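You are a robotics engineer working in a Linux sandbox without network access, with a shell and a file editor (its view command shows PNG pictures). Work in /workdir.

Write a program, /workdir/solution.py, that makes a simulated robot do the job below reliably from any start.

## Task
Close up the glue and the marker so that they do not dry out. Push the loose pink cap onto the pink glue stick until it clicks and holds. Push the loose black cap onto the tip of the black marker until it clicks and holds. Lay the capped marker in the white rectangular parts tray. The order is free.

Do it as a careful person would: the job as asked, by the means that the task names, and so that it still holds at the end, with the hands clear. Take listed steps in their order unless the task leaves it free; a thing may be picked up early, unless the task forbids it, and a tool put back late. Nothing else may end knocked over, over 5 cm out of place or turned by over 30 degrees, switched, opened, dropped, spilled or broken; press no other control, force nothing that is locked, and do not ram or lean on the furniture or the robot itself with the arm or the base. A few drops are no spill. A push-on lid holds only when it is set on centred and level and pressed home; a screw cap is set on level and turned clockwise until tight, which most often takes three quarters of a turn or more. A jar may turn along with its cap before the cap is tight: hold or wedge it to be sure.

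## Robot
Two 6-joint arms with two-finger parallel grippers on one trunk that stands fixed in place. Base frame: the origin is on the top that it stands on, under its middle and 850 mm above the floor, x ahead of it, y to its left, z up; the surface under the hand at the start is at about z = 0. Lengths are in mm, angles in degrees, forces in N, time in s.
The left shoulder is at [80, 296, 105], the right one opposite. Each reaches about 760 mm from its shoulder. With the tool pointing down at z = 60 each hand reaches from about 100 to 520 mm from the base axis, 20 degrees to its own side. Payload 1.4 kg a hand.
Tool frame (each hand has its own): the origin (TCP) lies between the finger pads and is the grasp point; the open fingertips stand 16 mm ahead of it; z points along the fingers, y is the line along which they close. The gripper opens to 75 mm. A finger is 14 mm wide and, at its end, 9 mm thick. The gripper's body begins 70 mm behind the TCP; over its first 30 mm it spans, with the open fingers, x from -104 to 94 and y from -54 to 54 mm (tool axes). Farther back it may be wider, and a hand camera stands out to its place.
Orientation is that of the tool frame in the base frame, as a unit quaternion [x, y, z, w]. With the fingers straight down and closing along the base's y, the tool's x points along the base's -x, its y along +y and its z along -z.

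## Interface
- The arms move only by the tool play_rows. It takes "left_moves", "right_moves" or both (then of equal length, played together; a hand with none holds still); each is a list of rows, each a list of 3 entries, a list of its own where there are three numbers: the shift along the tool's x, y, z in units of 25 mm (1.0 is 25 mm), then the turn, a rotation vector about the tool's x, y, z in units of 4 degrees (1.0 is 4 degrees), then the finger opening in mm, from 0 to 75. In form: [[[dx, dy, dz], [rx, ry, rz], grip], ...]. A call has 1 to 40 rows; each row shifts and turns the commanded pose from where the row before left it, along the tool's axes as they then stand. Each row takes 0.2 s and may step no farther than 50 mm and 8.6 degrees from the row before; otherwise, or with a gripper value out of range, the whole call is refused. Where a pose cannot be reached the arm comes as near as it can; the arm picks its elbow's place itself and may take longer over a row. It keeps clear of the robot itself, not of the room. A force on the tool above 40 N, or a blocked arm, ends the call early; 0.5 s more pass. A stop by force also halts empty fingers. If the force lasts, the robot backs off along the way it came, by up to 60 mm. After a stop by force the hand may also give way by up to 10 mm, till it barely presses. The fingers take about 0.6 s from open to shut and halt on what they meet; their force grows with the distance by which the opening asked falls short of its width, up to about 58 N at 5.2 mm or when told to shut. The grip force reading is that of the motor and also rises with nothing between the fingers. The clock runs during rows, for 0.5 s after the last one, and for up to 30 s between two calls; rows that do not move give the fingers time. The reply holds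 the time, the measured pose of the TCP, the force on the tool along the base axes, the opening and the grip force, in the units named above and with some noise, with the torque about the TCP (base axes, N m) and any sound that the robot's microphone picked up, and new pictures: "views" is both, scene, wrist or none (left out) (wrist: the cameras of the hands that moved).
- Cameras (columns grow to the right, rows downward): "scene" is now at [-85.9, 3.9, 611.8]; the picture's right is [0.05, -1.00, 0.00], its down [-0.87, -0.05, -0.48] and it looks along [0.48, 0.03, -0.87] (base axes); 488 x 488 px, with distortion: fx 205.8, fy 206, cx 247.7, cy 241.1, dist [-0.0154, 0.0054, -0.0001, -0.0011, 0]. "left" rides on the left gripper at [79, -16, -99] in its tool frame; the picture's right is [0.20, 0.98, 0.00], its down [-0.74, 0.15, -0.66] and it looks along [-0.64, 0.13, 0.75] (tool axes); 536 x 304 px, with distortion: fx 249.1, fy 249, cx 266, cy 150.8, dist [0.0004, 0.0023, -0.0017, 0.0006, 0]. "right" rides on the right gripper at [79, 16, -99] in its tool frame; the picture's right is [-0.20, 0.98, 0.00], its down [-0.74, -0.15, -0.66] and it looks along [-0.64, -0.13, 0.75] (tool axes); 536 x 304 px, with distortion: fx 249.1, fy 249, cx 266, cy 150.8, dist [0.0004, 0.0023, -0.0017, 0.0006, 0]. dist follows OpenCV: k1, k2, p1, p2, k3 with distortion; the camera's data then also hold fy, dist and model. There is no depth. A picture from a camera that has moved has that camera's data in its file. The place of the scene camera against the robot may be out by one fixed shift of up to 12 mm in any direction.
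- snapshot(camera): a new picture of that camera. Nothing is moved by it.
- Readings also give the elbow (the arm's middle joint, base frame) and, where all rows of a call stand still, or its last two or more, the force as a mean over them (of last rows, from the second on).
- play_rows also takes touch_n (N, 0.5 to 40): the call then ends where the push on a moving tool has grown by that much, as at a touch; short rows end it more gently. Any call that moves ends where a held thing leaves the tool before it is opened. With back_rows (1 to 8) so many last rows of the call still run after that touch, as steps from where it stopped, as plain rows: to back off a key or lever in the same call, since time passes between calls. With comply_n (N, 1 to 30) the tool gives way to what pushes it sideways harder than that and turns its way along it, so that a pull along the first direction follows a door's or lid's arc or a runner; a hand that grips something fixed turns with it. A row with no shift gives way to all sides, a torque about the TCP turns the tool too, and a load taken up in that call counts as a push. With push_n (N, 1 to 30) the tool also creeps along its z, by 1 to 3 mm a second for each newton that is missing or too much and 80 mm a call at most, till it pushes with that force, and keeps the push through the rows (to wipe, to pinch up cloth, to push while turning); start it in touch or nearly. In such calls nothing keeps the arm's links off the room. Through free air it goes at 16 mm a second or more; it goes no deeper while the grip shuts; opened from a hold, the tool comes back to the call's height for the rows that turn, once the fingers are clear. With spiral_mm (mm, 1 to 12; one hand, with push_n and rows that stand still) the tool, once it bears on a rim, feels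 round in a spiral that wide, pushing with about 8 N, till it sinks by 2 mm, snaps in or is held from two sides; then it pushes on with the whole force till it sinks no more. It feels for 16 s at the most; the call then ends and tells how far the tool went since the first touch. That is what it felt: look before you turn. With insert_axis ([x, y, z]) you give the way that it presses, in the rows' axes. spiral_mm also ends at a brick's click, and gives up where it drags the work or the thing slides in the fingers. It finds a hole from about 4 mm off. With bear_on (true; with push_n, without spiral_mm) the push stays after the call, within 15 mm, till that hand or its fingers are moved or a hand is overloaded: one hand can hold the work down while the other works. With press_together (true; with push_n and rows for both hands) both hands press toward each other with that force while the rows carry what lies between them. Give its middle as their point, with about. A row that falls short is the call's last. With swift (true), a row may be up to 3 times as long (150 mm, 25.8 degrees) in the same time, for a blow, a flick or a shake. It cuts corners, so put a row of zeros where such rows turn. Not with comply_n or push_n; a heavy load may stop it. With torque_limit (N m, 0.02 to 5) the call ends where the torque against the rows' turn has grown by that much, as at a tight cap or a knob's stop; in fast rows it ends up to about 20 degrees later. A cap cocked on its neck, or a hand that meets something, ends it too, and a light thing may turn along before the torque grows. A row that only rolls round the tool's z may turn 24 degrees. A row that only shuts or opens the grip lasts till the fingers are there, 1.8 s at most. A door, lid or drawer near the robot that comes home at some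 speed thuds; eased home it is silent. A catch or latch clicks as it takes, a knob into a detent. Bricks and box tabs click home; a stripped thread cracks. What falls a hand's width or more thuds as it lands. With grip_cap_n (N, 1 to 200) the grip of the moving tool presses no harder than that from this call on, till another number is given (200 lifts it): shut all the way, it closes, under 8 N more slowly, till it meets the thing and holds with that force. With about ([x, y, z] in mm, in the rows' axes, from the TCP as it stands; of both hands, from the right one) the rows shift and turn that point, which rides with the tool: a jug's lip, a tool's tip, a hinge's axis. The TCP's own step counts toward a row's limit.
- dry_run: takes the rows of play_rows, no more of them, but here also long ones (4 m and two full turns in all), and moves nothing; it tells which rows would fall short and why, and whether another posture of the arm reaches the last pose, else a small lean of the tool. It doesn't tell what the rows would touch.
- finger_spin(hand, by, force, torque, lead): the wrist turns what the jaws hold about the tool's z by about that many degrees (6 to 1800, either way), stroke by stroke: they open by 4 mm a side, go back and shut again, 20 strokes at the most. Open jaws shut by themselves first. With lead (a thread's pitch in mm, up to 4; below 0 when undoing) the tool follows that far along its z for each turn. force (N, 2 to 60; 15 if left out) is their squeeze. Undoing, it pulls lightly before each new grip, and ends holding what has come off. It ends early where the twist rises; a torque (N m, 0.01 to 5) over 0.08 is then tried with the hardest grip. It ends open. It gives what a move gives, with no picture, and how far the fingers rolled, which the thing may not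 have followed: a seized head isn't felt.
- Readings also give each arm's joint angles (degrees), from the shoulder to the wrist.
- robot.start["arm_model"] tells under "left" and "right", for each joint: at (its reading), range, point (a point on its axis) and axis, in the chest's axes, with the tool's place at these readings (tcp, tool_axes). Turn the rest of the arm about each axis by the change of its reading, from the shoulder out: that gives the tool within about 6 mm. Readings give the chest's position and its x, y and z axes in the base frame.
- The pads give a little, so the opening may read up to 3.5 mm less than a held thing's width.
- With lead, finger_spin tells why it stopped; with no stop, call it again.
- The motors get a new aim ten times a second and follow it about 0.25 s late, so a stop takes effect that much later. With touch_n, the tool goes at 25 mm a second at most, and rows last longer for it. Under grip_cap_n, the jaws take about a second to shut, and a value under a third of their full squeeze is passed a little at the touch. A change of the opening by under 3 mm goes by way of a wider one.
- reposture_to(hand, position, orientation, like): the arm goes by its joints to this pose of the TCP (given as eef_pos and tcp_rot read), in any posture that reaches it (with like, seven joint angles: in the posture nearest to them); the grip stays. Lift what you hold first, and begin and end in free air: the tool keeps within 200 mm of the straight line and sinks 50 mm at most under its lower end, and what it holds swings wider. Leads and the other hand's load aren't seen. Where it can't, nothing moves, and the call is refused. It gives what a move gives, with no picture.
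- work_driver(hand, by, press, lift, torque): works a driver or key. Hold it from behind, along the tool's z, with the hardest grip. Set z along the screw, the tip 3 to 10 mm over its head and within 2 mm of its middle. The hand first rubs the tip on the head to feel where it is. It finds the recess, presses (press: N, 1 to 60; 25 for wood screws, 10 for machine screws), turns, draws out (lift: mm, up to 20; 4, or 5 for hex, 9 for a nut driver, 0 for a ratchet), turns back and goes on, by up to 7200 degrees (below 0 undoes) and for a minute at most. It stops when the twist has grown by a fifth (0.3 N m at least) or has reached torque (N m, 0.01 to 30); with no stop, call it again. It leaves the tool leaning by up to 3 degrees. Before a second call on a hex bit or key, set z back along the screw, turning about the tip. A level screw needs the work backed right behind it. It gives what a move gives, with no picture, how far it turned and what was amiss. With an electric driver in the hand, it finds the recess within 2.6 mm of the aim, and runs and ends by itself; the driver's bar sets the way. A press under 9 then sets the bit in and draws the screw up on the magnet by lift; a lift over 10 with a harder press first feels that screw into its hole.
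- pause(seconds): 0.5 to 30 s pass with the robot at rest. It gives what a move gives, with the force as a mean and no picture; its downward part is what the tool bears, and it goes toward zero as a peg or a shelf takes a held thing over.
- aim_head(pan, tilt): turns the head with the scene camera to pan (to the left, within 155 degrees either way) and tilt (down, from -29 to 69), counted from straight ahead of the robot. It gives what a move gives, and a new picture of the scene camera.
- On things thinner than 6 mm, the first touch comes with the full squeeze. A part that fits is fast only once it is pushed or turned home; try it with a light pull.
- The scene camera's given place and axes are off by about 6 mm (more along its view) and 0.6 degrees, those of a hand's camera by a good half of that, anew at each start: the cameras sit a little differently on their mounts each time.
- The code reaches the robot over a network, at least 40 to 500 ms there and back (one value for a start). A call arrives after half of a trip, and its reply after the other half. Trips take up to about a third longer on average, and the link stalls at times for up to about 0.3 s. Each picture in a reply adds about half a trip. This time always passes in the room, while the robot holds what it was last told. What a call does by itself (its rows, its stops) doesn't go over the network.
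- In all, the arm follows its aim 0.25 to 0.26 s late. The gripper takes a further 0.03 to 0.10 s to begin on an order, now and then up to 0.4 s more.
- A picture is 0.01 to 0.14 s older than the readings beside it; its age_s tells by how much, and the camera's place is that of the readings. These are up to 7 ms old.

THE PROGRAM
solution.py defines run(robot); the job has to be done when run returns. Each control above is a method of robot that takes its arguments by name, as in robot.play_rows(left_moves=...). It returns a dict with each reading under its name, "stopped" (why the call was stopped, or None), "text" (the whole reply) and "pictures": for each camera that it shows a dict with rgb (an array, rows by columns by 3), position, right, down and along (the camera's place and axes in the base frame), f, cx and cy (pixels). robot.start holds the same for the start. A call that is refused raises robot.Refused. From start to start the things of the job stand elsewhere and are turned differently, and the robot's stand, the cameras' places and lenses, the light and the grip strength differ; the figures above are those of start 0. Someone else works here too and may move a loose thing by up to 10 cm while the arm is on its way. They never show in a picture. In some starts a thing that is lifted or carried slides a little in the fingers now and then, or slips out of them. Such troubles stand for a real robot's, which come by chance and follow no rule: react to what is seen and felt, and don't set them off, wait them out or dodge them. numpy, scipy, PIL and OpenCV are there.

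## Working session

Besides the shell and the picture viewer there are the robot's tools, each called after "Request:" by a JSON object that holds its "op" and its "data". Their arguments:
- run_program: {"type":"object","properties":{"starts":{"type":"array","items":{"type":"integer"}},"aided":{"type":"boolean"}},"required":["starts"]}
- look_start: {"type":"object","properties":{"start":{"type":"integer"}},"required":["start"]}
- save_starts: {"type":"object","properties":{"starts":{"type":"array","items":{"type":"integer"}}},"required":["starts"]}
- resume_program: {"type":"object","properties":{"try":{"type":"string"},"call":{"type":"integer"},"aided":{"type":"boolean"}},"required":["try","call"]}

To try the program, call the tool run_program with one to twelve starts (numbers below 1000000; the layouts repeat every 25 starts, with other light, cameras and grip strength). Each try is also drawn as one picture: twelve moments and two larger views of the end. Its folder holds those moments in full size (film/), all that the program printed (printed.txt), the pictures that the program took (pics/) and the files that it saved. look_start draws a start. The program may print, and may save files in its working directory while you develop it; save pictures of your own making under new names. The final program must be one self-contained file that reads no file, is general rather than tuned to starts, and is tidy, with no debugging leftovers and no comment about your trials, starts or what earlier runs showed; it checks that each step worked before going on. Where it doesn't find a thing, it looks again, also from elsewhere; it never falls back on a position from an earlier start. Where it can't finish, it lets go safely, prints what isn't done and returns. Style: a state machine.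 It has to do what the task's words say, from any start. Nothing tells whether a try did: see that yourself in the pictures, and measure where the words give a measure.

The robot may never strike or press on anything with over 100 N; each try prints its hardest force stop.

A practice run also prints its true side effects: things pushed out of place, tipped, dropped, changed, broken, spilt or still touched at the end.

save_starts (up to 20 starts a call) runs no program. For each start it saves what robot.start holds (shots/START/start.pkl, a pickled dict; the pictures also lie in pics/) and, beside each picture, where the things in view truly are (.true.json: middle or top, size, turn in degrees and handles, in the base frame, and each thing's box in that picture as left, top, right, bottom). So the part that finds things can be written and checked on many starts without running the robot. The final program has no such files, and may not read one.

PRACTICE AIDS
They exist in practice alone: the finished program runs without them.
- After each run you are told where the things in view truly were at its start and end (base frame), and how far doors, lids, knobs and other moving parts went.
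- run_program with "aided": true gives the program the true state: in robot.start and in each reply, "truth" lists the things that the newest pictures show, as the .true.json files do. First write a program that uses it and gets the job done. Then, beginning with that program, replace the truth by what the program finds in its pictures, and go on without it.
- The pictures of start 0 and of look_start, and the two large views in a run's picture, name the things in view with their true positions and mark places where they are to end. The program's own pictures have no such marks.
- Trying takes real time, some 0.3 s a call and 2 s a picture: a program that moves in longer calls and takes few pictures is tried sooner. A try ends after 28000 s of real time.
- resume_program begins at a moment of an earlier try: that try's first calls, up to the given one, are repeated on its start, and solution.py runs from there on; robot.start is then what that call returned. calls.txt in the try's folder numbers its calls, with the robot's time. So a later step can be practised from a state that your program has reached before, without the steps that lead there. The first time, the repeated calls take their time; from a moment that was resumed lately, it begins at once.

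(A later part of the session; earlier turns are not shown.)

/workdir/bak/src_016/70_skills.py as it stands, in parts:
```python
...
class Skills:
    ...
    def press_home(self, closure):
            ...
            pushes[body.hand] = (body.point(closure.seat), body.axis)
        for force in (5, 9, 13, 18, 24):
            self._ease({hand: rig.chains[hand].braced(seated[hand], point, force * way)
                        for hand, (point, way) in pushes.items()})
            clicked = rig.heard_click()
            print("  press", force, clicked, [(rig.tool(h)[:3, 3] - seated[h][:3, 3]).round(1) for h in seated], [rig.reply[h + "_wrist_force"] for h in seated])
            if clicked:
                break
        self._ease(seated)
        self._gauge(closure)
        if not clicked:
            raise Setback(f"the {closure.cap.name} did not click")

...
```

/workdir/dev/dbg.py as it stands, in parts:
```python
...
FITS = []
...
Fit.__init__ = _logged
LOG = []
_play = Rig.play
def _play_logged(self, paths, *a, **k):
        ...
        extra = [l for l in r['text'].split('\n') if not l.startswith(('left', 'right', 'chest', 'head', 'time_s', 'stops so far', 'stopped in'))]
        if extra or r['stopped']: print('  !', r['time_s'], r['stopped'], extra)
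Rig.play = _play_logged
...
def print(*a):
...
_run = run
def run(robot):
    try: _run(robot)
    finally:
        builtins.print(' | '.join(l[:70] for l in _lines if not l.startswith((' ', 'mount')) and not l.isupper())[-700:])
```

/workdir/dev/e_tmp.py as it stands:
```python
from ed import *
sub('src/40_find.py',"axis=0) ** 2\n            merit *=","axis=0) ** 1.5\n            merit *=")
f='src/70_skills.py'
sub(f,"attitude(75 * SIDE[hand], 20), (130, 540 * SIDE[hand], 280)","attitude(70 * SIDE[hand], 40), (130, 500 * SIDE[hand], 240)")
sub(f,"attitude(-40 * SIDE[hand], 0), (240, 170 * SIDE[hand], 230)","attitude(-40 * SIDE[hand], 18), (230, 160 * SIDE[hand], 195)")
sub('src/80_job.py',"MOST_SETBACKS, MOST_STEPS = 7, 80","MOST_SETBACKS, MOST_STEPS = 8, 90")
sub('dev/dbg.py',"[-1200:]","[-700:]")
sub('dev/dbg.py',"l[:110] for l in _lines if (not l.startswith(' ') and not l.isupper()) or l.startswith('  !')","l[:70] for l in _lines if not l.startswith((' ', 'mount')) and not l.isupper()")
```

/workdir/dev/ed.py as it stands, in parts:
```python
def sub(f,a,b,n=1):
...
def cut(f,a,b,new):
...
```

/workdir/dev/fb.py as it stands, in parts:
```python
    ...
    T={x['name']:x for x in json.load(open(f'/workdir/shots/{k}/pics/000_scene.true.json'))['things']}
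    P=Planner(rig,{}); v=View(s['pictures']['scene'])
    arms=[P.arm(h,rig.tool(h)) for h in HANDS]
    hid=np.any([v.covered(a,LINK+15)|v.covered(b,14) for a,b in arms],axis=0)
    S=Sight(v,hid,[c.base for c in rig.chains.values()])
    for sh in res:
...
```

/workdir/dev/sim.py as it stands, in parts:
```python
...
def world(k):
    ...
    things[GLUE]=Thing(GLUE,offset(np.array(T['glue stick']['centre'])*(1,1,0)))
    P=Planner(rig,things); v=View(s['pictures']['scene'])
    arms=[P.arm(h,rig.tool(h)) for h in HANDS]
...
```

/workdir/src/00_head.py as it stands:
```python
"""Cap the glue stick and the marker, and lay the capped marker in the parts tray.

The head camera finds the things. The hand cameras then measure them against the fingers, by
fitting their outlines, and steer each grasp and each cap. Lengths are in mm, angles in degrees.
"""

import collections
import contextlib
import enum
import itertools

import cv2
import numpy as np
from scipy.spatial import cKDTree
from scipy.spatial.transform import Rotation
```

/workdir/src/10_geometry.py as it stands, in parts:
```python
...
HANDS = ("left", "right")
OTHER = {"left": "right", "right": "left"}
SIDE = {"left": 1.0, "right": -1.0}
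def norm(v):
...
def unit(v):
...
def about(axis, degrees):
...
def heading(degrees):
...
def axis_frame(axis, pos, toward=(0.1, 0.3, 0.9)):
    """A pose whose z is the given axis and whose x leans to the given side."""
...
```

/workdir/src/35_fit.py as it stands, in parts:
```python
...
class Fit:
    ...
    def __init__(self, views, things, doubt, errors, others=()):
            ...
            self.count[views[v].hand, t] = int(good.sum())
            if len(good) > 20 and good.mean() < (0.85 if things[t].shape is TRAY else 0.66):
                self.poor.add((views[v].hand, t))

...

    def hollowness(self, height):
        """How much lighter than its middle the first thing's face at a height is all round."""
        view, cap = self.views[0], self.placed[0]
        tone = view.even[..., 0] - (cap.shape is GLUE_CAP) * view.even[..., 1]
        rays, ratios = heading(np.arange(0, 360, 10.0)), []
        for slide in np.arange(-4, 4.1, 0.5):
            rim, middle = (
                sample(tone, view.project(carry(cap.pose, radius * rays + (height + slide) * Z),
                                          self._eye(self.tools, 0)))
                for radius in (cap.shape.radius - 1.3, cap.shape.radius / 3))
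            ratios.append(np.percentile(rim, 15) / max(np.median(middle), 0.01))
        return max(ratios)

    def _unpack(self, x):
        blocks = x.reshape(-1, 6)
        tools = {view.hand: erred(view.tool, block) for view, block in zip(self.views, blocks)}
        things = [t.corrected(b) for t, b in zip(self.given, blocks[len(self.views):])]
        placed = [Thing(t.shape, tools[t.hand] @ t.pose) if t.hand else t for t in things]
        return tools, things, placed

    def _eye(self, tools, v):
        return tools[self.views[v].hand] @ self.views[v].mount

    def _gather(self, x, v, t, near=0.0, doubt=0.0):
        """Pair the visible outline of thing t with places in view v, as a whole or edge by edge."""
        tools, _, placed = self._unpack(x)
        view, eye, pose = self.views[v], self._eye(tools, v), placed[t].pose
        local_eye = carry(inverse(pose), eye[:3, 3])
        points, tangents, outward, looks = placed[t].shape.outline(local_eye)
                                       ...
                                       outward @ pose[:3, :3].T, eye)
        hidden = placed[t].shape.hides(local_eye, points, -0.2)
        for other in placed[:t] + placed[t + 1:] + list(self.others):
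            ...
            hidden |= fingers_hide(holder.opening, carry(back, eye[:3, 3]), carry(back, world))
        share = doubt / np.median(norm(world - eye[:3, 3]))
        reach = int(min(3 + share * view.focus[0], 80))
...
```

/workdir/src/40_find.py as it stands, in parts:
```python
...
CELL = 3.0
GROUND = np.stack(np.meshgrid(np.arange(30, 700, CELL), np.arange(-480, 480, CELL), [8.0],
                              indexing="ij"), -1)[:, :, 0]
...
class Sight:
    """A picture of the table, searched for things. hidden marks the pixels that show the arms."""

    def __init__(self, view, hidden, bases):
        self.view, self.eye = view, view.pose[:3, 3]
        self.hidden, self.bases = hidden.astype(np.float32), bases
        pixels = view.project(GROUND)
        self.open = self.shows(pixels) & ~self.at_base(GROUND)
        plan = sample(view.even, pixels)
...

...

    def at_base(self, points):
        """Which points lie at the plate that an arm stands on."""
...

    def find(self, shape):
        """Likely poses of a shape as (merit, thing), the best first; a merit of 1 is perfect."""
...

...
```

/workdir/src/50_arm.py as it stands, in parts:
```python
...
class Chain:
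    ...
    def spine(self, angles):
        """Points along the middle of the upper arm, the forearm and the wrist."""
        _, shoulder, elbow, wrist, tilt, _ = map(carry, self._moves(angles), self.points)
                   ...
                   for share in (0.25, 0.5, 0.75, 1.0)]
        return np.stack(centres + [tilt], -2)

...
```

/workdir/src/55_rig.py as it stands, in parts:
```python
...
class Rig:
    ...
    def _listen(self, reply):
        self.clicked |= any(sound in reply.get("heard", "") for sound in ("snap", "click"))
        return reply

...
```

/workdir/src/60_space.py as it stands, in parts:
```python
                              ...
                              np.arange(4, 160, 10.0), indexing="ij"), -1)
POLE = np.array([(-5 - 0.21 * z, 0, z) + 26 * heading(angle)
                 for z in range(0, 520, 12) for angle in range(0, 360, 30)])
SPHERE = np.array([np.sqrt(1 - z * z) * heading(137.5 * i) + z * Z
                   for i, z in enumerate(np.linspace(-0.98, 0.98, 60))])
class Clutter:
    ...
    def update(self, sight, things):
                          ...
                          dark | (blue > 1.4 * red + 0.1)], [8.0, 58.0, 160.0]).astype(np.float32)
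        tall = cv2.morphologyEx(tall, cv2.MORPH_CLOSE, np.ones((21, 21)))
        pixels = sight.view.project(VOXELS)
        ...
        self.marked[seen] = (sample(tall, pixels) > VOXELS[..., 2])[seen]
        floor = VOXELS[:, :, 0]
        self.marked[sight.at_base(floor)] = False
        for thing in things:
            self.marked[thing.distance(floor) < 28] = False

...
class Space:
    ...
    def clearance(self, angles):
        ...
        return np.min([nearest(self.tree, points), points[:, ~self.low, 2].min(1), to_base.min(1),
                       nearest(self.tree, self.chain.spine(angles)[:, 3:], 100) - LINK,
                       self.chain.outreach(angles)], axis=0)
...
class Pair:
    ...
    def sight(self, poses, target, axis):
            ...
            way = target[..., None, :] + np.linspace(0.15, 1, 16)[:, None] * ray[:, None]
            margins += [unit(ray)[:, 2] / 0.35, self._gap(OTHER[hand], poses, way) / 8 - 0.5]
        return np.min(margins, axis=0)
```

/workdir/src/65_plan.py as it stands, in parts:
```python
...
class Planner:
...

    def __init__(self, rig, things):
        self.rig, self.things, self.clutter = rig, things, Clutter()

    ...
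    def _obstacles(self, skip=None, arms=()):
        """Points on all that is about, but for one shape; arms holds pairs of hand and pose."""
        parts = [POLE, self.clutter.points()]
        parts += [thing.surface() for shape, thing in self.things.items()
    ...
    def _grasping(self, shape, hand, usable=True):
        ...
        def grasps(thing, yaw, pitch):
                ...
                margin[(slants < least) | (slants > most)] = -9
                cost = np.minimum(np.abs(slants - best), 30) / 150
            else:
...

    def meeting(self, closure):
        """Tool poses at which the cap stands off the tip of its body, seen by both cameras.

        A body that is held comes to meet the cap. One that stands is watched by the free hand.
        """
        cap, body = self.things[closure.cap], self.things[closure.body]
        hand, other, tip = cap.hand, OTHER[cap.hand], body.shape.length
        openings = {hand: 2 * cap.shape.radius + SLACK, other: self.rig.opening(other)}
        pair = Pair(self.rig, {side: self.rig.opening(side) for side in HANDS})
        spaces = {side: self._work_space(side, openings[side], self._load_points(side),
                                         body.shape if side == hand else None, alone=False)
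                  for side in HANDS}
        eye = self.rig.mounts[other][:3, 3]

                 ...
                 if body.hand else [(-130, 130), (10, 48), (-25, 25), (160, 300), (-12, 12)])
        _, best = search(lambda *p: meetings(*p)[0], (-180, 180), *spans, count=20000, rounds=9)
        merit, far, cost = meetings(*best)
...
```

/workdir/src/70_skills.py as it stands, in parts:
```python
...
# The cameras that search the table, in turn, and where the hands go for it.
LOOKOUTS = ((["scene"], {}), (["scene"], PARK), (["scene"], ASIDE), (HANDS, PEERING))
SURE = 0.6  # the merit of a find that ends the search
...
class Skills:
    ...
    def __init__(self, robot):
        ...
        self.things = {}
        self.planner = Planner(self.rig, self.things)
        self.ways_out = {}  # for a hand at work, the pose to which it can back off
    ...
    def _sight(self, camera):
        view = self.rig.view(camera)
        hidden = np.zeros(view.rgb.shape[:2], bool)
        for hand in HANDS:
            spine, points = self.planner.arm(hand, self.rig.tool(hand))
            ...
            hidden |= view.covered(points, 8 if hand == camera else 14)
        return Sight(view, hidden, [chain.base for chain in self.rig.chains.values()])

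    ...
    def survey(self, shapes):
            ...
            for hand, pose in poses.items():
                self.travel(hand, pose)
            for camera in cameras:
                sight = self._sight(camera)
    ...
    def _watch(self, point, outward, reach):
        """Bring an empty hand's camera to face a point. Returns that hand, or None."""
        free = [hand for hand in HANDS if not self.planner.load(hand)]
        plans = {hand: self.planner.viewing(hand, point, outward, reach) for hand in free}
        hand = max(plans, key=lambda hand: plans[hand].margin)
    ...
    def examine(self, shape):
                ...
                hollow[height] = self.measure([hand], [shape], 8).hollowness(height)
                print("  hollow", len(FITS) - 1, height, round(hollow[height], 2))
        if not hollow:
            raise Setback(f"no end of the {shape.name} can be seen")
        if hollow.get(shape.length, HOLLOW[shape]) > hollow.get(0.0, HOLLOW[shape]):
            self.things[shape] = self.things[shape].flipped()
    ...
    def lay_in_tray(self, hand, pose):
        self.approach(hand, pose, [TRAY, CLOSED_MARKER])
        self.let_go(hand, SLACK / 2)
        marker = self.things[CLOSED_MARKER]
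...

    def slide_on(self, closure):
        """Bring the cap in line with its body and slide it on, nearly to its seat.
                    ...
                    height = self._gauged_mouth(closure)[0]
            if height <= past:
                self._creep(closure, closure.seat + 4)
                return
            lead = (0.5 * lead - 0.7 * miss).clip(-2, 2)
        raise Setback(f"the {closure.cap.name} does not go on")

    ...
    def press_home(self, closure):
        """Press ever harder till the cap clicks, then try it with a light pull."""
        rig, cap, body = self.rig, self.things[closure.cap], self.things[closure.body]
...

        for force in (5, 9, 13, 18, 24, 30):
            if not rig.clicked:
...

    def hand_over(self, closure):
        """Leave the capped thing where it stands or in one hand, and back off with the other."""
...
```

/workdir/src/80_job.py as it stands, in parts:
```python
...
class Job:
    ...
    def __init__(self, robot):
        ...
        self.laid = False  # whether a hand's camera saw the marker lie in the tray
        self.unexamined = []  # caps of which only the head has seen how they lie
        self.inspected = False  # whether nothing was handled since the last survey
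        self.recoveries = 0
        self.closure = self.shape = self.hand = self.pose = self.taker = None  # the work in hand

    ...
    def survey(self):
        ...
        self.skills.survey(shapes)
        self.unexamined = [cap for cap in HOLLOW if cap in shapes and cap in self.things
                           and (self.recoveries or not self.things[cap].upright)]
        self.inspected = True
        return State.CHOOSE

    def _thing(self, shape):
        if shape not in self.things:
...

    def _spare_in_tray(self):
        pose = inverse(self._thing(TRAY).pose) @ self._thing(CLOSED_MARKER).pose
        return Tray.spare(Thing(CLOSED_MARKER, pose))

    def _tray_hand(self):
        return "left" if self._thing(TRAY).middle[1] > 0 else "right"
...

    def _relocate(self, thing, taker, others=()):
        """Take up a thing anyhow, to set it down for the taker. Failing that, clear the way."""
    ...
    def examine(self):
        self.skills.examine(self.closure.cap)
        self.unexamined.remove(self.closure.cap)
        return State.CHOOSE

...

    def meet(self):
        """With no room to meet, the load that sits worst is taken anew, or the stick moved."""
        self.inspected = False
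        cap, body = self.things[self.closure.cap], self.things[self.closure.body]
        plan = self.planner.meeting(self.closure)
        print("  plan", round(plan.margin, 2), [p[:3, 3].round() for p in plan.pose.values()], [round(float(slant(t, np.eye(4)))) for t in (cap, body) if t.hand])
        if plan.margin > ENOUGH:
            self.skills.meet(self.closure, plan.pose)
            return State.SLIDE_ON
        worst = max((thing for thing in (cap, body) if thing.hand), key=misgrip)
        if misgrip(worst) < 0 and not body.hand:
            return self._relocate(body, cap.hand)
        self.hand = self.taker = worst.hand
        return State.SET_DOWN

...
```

View /tmp/a.png

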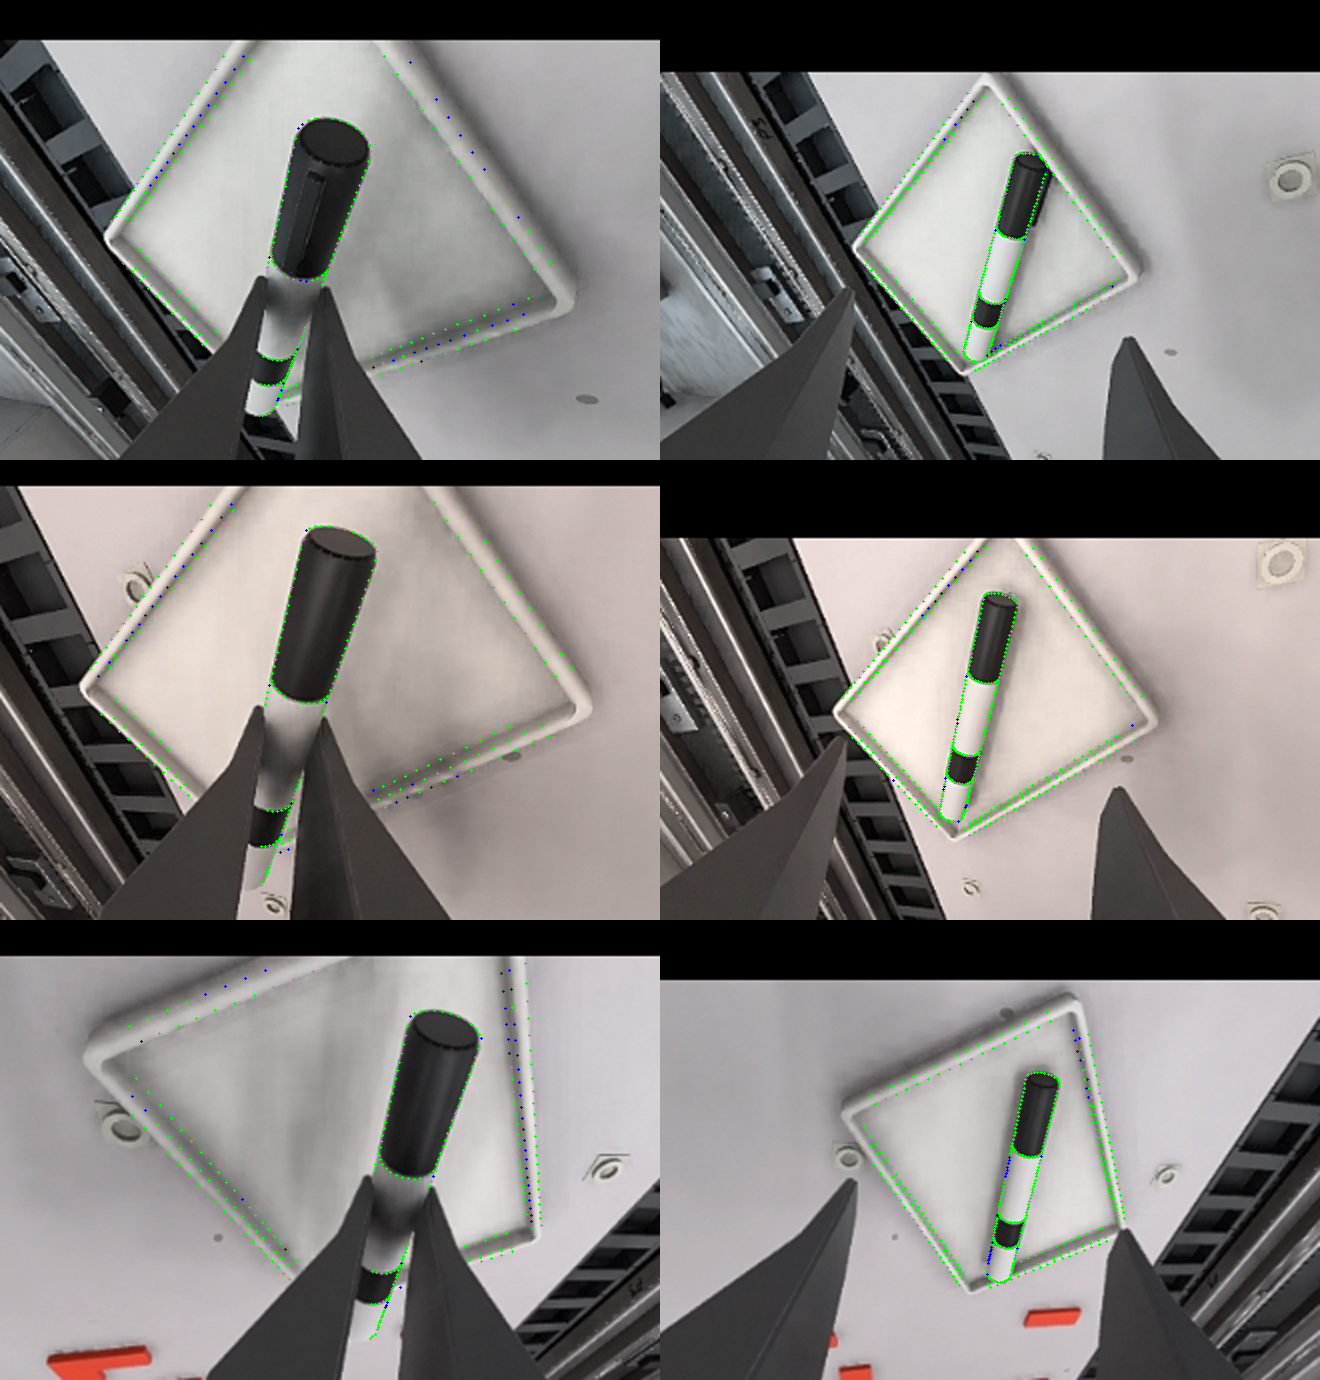

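```bash
cd /workdir/dev; cat > /tmp/e.py <<'EOF'
from ed import *
# search zone and masks
sub('src/40_find.py','np.arange(30, 700, CELL), np.arange(-480, 480, CELL)','np.arange(-60, 700, CELL), np.arange(-480, 540, CELL)')
sub('src/40_find.py','''marks the pixels that show the arms."""

    def __init__(self, view, hidden, bases):
        self.view, self.eye = view, view.pose[:3, 3]
        self.hidden, self.bases = hidden.astype(np.float32), bases
''','''marks the pixels that show the robot."""

    def __init__(self, view, hidden):
        self.view, self.eye, self.hidden = view, view.pose[:3, 3], hidden.astype(np.float32)
''')
sub('src/40_find.py','self.shows(pixels) & ~self.at_base(GROUND)','self.shows(pixels)')
cut('src/40_find.py','    def at_base','    def find(self','')
sub('src/60_space.py','''POLE = np.array([(-5 - 0.21 * z, 0, z) + 26 * heading(angle)
                 for z in range(0, 520, 12) for angle in range(0, 360, 30)])
''','''# Points on the robot's pole and on the plates that its arms stand on.
STAND = np.array([(-5 - 0.21 * z, 0, z) + np.interp(z, (60, 140), (56, 26)) * heading(angle)
                  for z in range(0, 520, 12) for angle in range(0, 360, 20)]
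                 + [(x, side * y, 8) for x in range(20, 91, 14) for y in range(200, 401, 14)
                    for side in SIDE.values()])
''')
sub('src/60_space.py','''        tall = cv2.morphologyEx(tall, cv2''','''        tall = cv2.morphologyEx(tall * (1 - sight.hidden), cv2''')
sub('src/60_space.py','''        floor = VOXELS[:, :, 0]
        self.marked[sight.at_base(floor)] = False
        for thing in things:
            self.marked[thing.distance(floor) < 28] = False''','''        for thing in things:
            self.marked[thing.distance(VOXELS[:, :, 0]) < 28] = False''')
sub('src/60_space.py','self.chain.spine(angles)[:, 3:]','self.chain.spine(angles)[:, 5:]')
sub('src/60_space.py','unit(ray)[:, 2] / 0.35','unit(ray)[:, 2] / 0.6 + 0.42')
sub('src/65_plan.py','parts = [POLE,','parts = [STAND,')
sub('src/50_arm.py','''middle of the upper arm, the forearm and the wrist."""''','''middle of the base, the upper arm, the forearm and the wrist."""''')
sub('src/50_arm.py','''        return np.stack(centres + [tilt], -2)''','''        return np.stack([0 * shoulder + self.base + 50 * Z, shoulder] + centres + [tilt], -2)''')
sub('src/70_skills.py','''        hidden = np.zeros(view.rgb.shape[:2], bool)
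''','''        hidden = view.covered(STAND, 18)
''')
sub('src/70_skills.py','''Sight(view, hidden, [chain.base for chain in self.rig.chains.values()])''','Sight(view, hidden)')
sub('dev/sim.py',',[c.base for c in rig.chains.values()])',')'); sub('dev/fb.py',',[c.base for c in rig.chains.values()])',')')
sub('dev/sim.py','for a,b in arms],axis=0)','for a,b in arms],axis=0)|v.covered(STAND,18)'); sub('dev/fb.py','for a,b in arms],axis=0)','for a,b in arms],axis=0)|v.covered(STAND,18)')
# lookouts
sub('src/70_skills.py','''(["scene"], ASIDE), (HANDS, PEERING))''','''(["scene"], ASIDE), (["scene", *HANDS], PEERING))''')
sub('src/70_skills.py','''                self.travel(hand, pose)
            for camera''','''                if poses is PEERING or not self.planner.load(hand):
                    self.travel(hand, pose)
            for camera''')
# planning
sub('src/65_plan.py','np.minimum(np.abs(slants - best), 30) / 150','np.minimum(np.abs(slants - best), 45) / 150')
sub('src/65_plan.py','''    def meeting(self, closure):
        """Tool poses at which the cap stands off the tip of its body, seen by both cameras.

        A body that is held comes to meet the cap. One that stands is watched by the free hand.
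        """
        cap, body = self.things[closure.cap], self.things[closure.body]
        hand, other, tip = cap.hand, OTHER[cap.hand], body.shape.length
        openings = {hand: 2 * cap.shape.radius + SLACK, other: self.rig.opening(other)}
        pair = Pair(self.rig, {side: self.rig.opening(side) for side in HANDS})
        spaces = {side: self._work_space(side, openings[side], self._load_points(side),
                                         body.shape if side == hand else None, alone=False)
                  for side in HANDS}
''','''    def reaches_stick(self, hand):
        """Whether a hand could put the pink cap, taken as it now stands or lies, on the stick."""
        mouth = about(Y, 30 if self.things[GLUE_CAP].upright else 62) @ Z
        cap = Thing(GLUE_CAP, axis_frame(-mouth, 8 * Z + GRIPS[GLUE_CAP].station * mouth, Y), hand)
        planner = Planner(self.rig, {**self.things, GLUE_CAP: cap}, self.clutter)
        return planner.meeting(GLUE_CLOSURE, count=5000, rounds=5).margin > ENOUGH

    def meeting(self, closure, count=20000, rounds=9):
        """Tool poses at which the cap stands off the tip of its body, seen by both cameras.

        A body that is held comes to meet the cap. One that stands is watched by the free hand.
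        """
        cap, body = self.things[closure.cap], self.things[closure.body]
        hand, other, tip = cap.hand, OTHER[cap.hand], body.shape.length
        openings = {hand: 2 * cap.shape.radius, other: 2 * body.shape.radius if body.hand else 75}
        pair = Pair(self.rig, openings)
        spaces = {hand: self._work_space(hand, openings[hand] + SLACK, cap.surface(), body.shape, False),
                  other: self._work_space(other, openings[other], self._load_points(other), None, False)}
''')
sub('src/65_plan.py','*spans, count=20000, rounds=9)','*spans, count=count, rounds=rounds)')
sub('src/65_plan.py','''    def __init__(self, rig, things):
        self.rig, self.things, self.clutter = rig, things, Clutter()''','''    def __init__(self, rig, things, clutter):
        self.rig, self.things, self.clutter = rig, things, clutter''')
sub('src/70_skills.py','Planner(self.rig, self.things)','Planner(self.rig, self.things, Clutter())')
sub('dev/sim.py','Planner(rig,things)','Planner(rig,things,Clutter())'); sub('dev/fb.py','Planner(rig,{})','Planner(rig,{},Clutter())')
# fit
sub('src/35_fit.py','(0.85 if things[t].shape is TRAY else 0.66)','(0.85 if things[t].shape is TRAY and doubt > 10 else 0.66)')
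cut('src/35_fit.py','    def hollowness(self','    def _unpack','''    def hollowness(self, height):
        """How much lighter than its middle a cap's face at a height is all round; None if unseen."""
        view, cap, eye = self.views[0], self.placed[0], self._eye(self.tools, 0)
        rays = heading(np.arange(0, 360, 10.0))

        def ring(radius, slide=0.0):
            return carry(cap.pose, radius * rays + (height + slide) * Z)

        edge = ring(cap.shape.radius + 1)
        if not view.inside(view.project(edge, eye)).all() or self._hidden(self.tools, self.placed, 0, 0, edge).any():
            return None
        tone = view.even[..., 0] - (cap.shape is GLUE_CAP) * view.even[..., 1]
        return max(np.percentile(sample(tone, view.project(ring(cap.shape.radius - 1.3, slide), eye)), 15)
                   / max(np.median(sample(tone, view.project(ring(cap.shape.radius / 3, slide), eye))), 0.01)
                   for slide in np.arange(-4, 4.1, 0.5))

    def _hidden(self, tools, placed, v, t, points):
        """Which points of thing t the fingers or other things hide in view v."""
        eye, hidden = self._eye(tools, v)[:3, 3], np.zeros(len(points), bool)
        for other in placed[:t] + placed[t + 1:] + list(self.others):
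            back = inverse(other.pose)
            hidden |= other.shape.hides(carry(back, eye), carry(back, points), -0.3)
        for holder in self.views:
            back = inverse(tools[holder.hand])
            hidden |= fingers_hide(holder.opening, carry(back, eye), carry(back, points))
        return hidden

''')
cut('src/35_fit.py','        hidden = placed[t].shape.hides(local_eye','        share = doubt','''        hidden = placed[t].shape.hides(local_eye, points, -0.2) | self._hidden(tools, placed, v, t, world)
''')
sub('src/70_skills.py','''                print("  hollow", len(FITS) - 1, height, round(hollow[height], 2))
        if not hollow:
            raise Setback(f"no end of the {shape.name} can be seen")
        if hollow.get(shape.length, HOLLOW[shape]) > hollow.get(0.0, HOLLOW[shape]):''','''                print("  hollow", len(FITS) - 1, height, round(hollow[height] or 0, 2))
        if not any(hollow.values()):
            raise Setback(f"no end of the {shape.name} can be seen")
        if (hollow.get(shape.length) or HOLLOW[shape]) > (hollow.get(0.0) or HOLLOW[shape]):''')
# laying
sub('src/70_skills.py','''        self.approach(hand, pose, [TRAY, CLOSED_MARKER])
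''','''        self.approach(hand, shifted(pose, 4 * Z), [TRAY, CLOSED_MARKER])
        self.rig.lower(hand, 4)
''')
# pressing
sub('src/55_rig.py','''        self.clicked |= any(sound in reply.get("heard", "") for sound in ("snap", "click"))
''','''        for sound in re.findall("snap|click|pop", reply.get("heard", "")):
            self.clicked = sound != "pop"
''')
sub('src/00_head.py','import itertools\n','import itertools\nimport re\n')
sub('src/70_skills.py','''Press ever harder till the cap clicks, then try it with a light pull."""''','''Press ever harder till the cap clicks. Then ease off, and see that it stays home."""''')
cut('src/70_skills.py','        for force in (5, 9','    def hand_over','''        for force in (5, 9, 13, 18, 24):
            if not rig.clicked:
                push(force)
                print("  press", force, rig.clicked, [(rig.tool(h)[:3, 3] - seated[h][:3, 3]).round(1) for h in seated], [rig.reply[h + "_wrist_force"] for h in seated])
        push(1 if rig.clicked else -5)
        height = self._gauged_mouth(closure)[0]
        if height > closure.seat + (4 if rig.clicked else 1.5):
            raise Setback(f"the {closure.cap.name} does not hold")

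''')
sub('src/70_skills.py','''            if height <= past:
                self._creep(closure, closure.seat + 4)
                return
''','''            if height <= past:
                self._creep(closure, closure.seat + 4)
                if self.rig.clicked or self._mouth(closure)[2] < 7:
                    return
''')
# job
sub('src/80_job.py','''        self.unexamined = []  # caps of which only the head has seen how they lie
''','''        self.examined = {}  # the caps on the table of which it is known how they stand or lie
''')
sub('src/80_job.py','''        self.recoveries = 0
''','''        self.recoveries = self.attempts = 0  # attempts: at capping, since the last pick
''')
cut('src/80_job.py','        self.unexamined = [cap','        self.inspected = True','''        for cap in (MARKER_CAP, GLUE_CAP):
            known, found = self.examined.pop(cap, None), self.things.get(cap)
            if known and found and norm(found.middle - known.middle) < 25:
                self.examined[cap] = self.things[cap] = known
            elif found and found.upright and not self.recoveries:
                self.examined[cap] = found
''')
cut('src/80_job.py','    def _thing(self','    def _spare_in_tray','')
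sub('src/80_job.py','inverse(self._thing(TRAY).pose) @ self._thing(CLOSED_MARKER).pose','inverse(self.things[TRAY].pose) @ self.things[CLOSED_MARKER].pose')
cut('src/80_job.py','    def _tray_hand','    def _relocate','''    def _free(self, first="left"):
        return [hand for hand in (first, OTHER[first]) if not self.planner.load(hand)]

    def _tray_hand(self):
        return "left" if self.things[TRAY].middle[1] > 0 else "right"

    def choose(self):
        for self.closure in self.closures:
            shapes = [self.closure.closed] if self.closure in self.closed else self.closure[:2]
            for shape in [*shapes, TRAY][:len(shapes) + (CLOSED_MARKER in shapes)]:
                if shape not in self.things:
                    return self._clear_view(shape)
            if self.closure not in self.closed:
                return self._gather()
            thing = self.things[self.closure.closed]
            if thing.hand:
                self.hand, self.taker = thing.hand, None
                return State.LAY if thing.shape is CLOSED_MARKER else State.SET_DOWN
            if thing.shape is CLOSED_MARKER and self._spare_in_tray() < (-12 if self.laid else -2):
                self.laid = False
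                return self._fetch([thing], self._free(self._tray_hand()))
            if thing.shape is CLOSED_GLUE and not thing.upright:
                return self._fetch([thing], self._free())
        return State.DONE if self.inspected else State.RECOVER

    def _clear_view(self, shape):
        """With a thing not found, empty the hands, so that both can go out of the way."""
        for hand in HANDS:
            if self.planner.load(hand):
                self.hand = self.taker = hand
                return State.SET_DOWN
        self.recoveries += 3
        raise Setback(f"the {shape.name} is nowhere to be seen")

    def _gather(self):
        """Get the cap in hand, and its body too, unless that is a glue stick that stands."""
        body, cap = self.things[self.closure.body], self.things[self.closure.cap]
        if not cap.hand and cap.shape not in self.examined:
            return State.EXAMINE
        if body.shape is GLUE and body.upright and not body.hand:
            if cap.hand:
                return State.MEET
            hands = list(filter(self.planner.reaches_stick, self._free("right")))
            print("  reach", hands)
            return self._fetch([cap], hands) if hands else self._relocate(body, "right")
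        parts = [thing for thing in (body, cap) if not thing.hand]
        return self._fetch(parts, self._free()) if parts else State.MEET

    def _fetch(self, things, hands):
        """Share the things out among these hands. One that is awkward is first set elsewhere."""
        options = []
        for order in itertools.permutations(hands, len(things)):
            options.append([(self.planner.grasp(thing, hand), thing, hand)
                            for thing, hand in zip(things, order)])
            print("  plan", [(round(float(p.margin), 2), t.shape.name, h) for p, t, h in options[-1]])
            if min(plan.margin for plan, _, _ in options[-1]) > ENOUGH:
                return self._begin_pick(*options[-1][0])
        _, thing, taker = min(options[0], key=lambda entry: entry[0].margin)
        return self._relocate(thing, taker, [e for option in options for e in option if e[1] is not thing])

''')
sub('src/80_job.py','''        free = [hand for hand in HANDS if not self.planner.load(hand)]
        plan, hand''','''        free = self._free()
        plan, hand''')
sub('src/80_job.py','        self.unexamined.remove(self.closure.cap)\n','        self.examined[self.closure.cap] = self.things[self.closure.cap]\n')
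sub('src/80_job.py','''        self.inspected = False
        self.skills.pick(''','''        self.inspected, self.attempts = False, 0
        self.examined.pop(self.shape, None)
        self.skills.pick(''')
cut('src/80_job.py','    def meet(self)','    def slide_on','''    def meet(self):
        """With no room to meet, or after two attempts, a load is set down to be taken anew."""
        cap, body = self.things[self.closure.cap], self.things[self.closure.body]
        self.inspected, self.attempts = False, self.attempts + 1
        plan = self.planner.meeting(self.closure)
        print("  plan", round(plan.margin, 2), [p[:3, 3].round() for p in plan.pose.values()], [round(float(slant(t, np.eye(4)))) for t in (cap, body) if t.hand])
        if plan.margin > ENOUGH and self.attempts <= 2:
            self.skills.meet(self.closure, plan.pose)
            return State.SLIDE_ON
        awkward = body.hand and misgrip(body) > (0 if plan.margin > ENOUGH else misgrip(cap))
        self.hand = self.taker = (body if awkward else cap).hand
        return State.SET_DOWN

''')
sub('dev/dbg.py','''        if extra or r['stopped']''','''        if r['time_s'] > LIMIT[0]: raise SystemExit
        if extra or r['stopped']''')
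sub('dev/dbg.py','LOG = []\n','LOG = []; LIMIT = [1100]\n')
sub('dev/dbg.py','''    try: _run(robot)
''','''    try: _run(robot)
    except SystemExit: print('end TIME')
''')
sub('dev/dbg.py','l[:70] for','l[:45] for'); sub('dev/dbg.py','[-700:]','[-400:]')
EOF
PYTHONPATH=. python /tmp/e.py; export OMP_NUM_THREADS=1; python fb.py 0 25 & python - <<'EOF'
from sim import *
for k in (4,10,11,9,1,3):
    rig,things,P,S,T=world(k); t0=time.time()
    print(k,things[GLUE].middle,[P.reaches_stick(h) for h in HANDS],round(time.time()-t0,1),len(P.clutter.points()), [round(P.grasp(things[s],h).margin,2) for s,h in ((MARKER,'left'),(MARKER_CAP,'right'),(GLUE_CAP,'right'))],flush=True)
EOF
wait
```

```text
4 [159.   36.   43.8] [np.True_, np.True_] 10.4 2639 [np.float64(0.93), np.float64(1.0), np.float64(1.0)]
10 [ 162.  -138.    43.8] [np.True_, np.True_] 7.4 3216 [np.float64(0.93), np.float64(1.0), np.float64(0.96)]
pink cap 16 merit [0.76 0.78 0.82] otherposture margin [0.13 0.19 0.3 ] bad [0. 0. 0.] err mean [ 3.46 -0.09] max 16.191387231413337 worst [18.  6. 21. 12.]
black cap 22 merit [0.66 0.7  0.81] otherposture margin [-0.    0.03  0.07] bad [0.5  0.64 0.66] err mean [3.14 3.51] max 19.137234611913957 worst [16.  0. 18. 21.]
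glue stick 25 merit [0.34 0.4  0.57] otherposture margin [0.34 0.4  0.57] bad [0.39 0.47 0.49] err mean [-3.2   2.24] max 15.418205084223144 worst [20.  0.  3. 21.]
marker 25 merit [0.44 0.49 0.58] otherposture margin [0.44 0.49 0.58] bad [0.37 0.43 0.48] err mean [-1.31  0.96] max 14.906568313353418 worst [18. 23. 16.  0.]
11 [157.   -8.   43.8] [np.True_, np.True_] 8.4 2102 [np.float64(0.93), np.float64(1.0), np.float64(1.0)]
9 [320.   62.   43.8] [np.True_, np.True_] 9.6 4608 [np.float64(0.91), np.float64(0.8), np.float64(1.0)]
1 [197.   53.   43.8] [np.True_, np.True_] 9.7 4791 [np.float64(0.91), np.float64(0.8), np.float64(1.0)]
3 [282.  -82.   43.8] [np.True_, np.True_] 7.0 1734 [np.float64(0.93), np.float64(1.0), np.float64(1.0)]
```

```bash
cd /workdir; ls; ls dev; ls src dev/src 2>/dev/null; wc -l src/*.py dev/src/*.py 2>/dev/null; cat dev/build.py; cat dev/dbg.py
```

```text
bak
dev
pics
runs
shots
solution.py
src
start0
a2.py
base.py
bench.pkl
bench.py
build.py
cam.py
dbg.py
dims.py
e1.py
e2.py
e3.py
e4.py
e5.py
e6.py
e7.py
e8.py
e9.py
e_tmp.py
ed.py
fb.py
fing.py
fing2.py
kin.py
lg.py
mont.py
rf.py
sim.py
t1.py
t10.py
t11.py
t12.py
t13.py
t14.py
t15.py
t2.py
t20.py
t21.py
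t22.py
t23.py
t24.py
t25.py
t26.py
t27.py
t3.py
t30.py
t31.py
t32.py
t33.py
t34.py
t35.py
t36.py
t37.py
t38.py
t39.py
t4.py
t40.py
t41.py
t42.py
t43.py
t5.py
t6.py
t7.py
t8.py
t9.py
tools.py
tr.py
zf.py
src:
00_head.py
10_geometry.py
20_shapes.py
30_vision.py
35_fit.py
40_find.py
50_arm.py
55_rig.py
60_space.py
65_plan.py
70_skills.py
80_job.py
   17 src/00_head.py
  109 src/10_geometry.py
  133 src/20_shapes.py
  214 src/30_vision.py
  219 src/35_fit.py
  119 src/40_find.py
  116 src/50_arm.py
  103 src/55_rig.py
  108 src/60_space.py
  283 src/65_plan.py
  390 src/70_skills.py
  224 src/80_job.py
 2035 total
import sys, glob
files = sorted(glob.glob('/workdir/src/*.py')) + ['/workdir/dev/%s.py' % a for a in sys.argv[1:]]
open('/workdir/solution.py', 'w').write(''.join(open(f).read() for f in files).rstrip('\n') + '\n')

import pickle, time
np.set_printoptions(precision=2, suppress=True, linewidth=200)
def drawfit(F, v, s=2, size=(200, 170), gamma=0.8, label=''):
    view = F.views[v]; allp = []
    for (vv, t), (points, edges, normals, w) in F.found.items():
        if vv != v or not len(points): continue
        px = view.project(carry(F.placed[t].pose, points), F._eye(F.tools, v))
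        good = (np.abs(((px-edges)*normals).sum(1)) < 1.1) & (w > .2)
        allp += list(zip(px, good))
    P = np.array([a[0] for a in allp]) if allp else np.array([[268, 152.]])
    c = ((P.min(0)+P.max(0))/2).clip(0, view.size)
    wh = np.array(size).astype(int)
    o = np.round(c-wh/2).astype(int)
    im = cv2.copyMakeBorder((255*(view.rgb[..., ::-1]/255)**gamma).astype(np.uint8), 300, 300, 300, 300, 0)[o[1]+300:o[1]+300+wh[1], o[0]+300:o[0]+300+wh[0]]
    im = cv2.resize(im, None, fx=s, fy=s, interpolation=cv2.INTER_CUBIC)
    for p, g in allp:
        cv2.circle(im, tuple(int(round(a)) for a in (p-o+.5)*s-.5), 1, (0, 255, 0) if g else (255, 0, 0), -1)
    cv2.putText(im, label, (3, 14), 0, 0.5, (0, 255, 255), 1)
    return im
def truth(r, name):
    for th in r.get('truth', []):
        if th['name'] == name: return th
FITS = []
_fit_init = Fit.__init__
def _logged(self, views, things, doubt, errors, *a, **k):
    t0 = time.time()
    errors0 = {h: e.copy() for h, e in errors.items()}
    _fit_init(self, views, things, doubt, errors, *a, **k)
    n = len(FITS); FITS.append(0)
    print('  fit', n, [t.shape.name for t in things], doubt, ' '.join('%s%d:%.2f/%d' % (h[0], t, s, self.count[h, t]) for (h, t), s in self.support.items()),
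          ' '.join('%s%s' % (h[0], e.round(1)) for h, e in self.errors.items()), '%.1fs' % (time.time()-t0))
    for v in range(len(views)):
        cv2.imwrite('fit%03d%s.png' % (n, views[v].hand[0]), drawfit(self, v, label='%d %s' % (n, views[v].hand)))
    pickle.dump(dict(views=[dict(rgb=v.rgb.astype(np.uint8), f=v.focus[0], fy=v.focus[1], cx=v.centre[0], cy=v.centre[1], dist=v.dist, position=v.pose[:3, 3], right=v.pose[:3, 0], down=v.pose[:3, 1], along=v.pose[:3, 2], hand=v.hand, tool=v.tool, mount=v.mount, opening=v.opening) for v in views],
                     things=[(t.shape.name, t.pose, t.hand) for t in things], doubt=doubt, errors=errors0, out=[(t.shape.name, t.pose, t.hand) for t in self.things], out_errors=self.errors,
                     others=[(t.shape.name, t.pose, t.hand) for t in self.others]), open('fit%03d.pkl' % n, 'wb'))
Fit.__init__ = _logged
LOG = []; LIMIT = [1100]
_play = Rig.play
def _play_logged(self, paths, *a, **k):
    try: _play(self, paths, *a, **k)
    finally:
        r = {key: v for key, v in self.reply.items() if key != 'pictures'}
        LOG.append((r, {h: p.copy() for h, p in self.command.items()}, list(paths)))
        pickle.dump(LOG, open('log.pkl', 'wb'))
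        extra = [l for l in r['text'].split('\n') if not l.startswith(('left', 'right', 'chest', 'head', 'time_s', 'stops so far', 'stopped in'))]
        if r['time_s'] > LIMIT[0]: raise SystemExit
        if extra or r['stopped']: print('  !', r['time_s'], r['stopped'], extra)
Rig.play = _play_logged
import builtins
_lines = []
def print(*a):
    _lines.append(' '.join(str(x) for x in a)); open('trace.txt', 'a').write(_lines[-1] + '\n')
_run = run
def run(robot):
    try: _run(robot)
    except SystemExit: print('end TIME')
    finally:
        builtins.print(' | '.join(l[:45] for l in _lines if not l.startswith((' ', 'mount')) and not l.isupper())[-400:])
```

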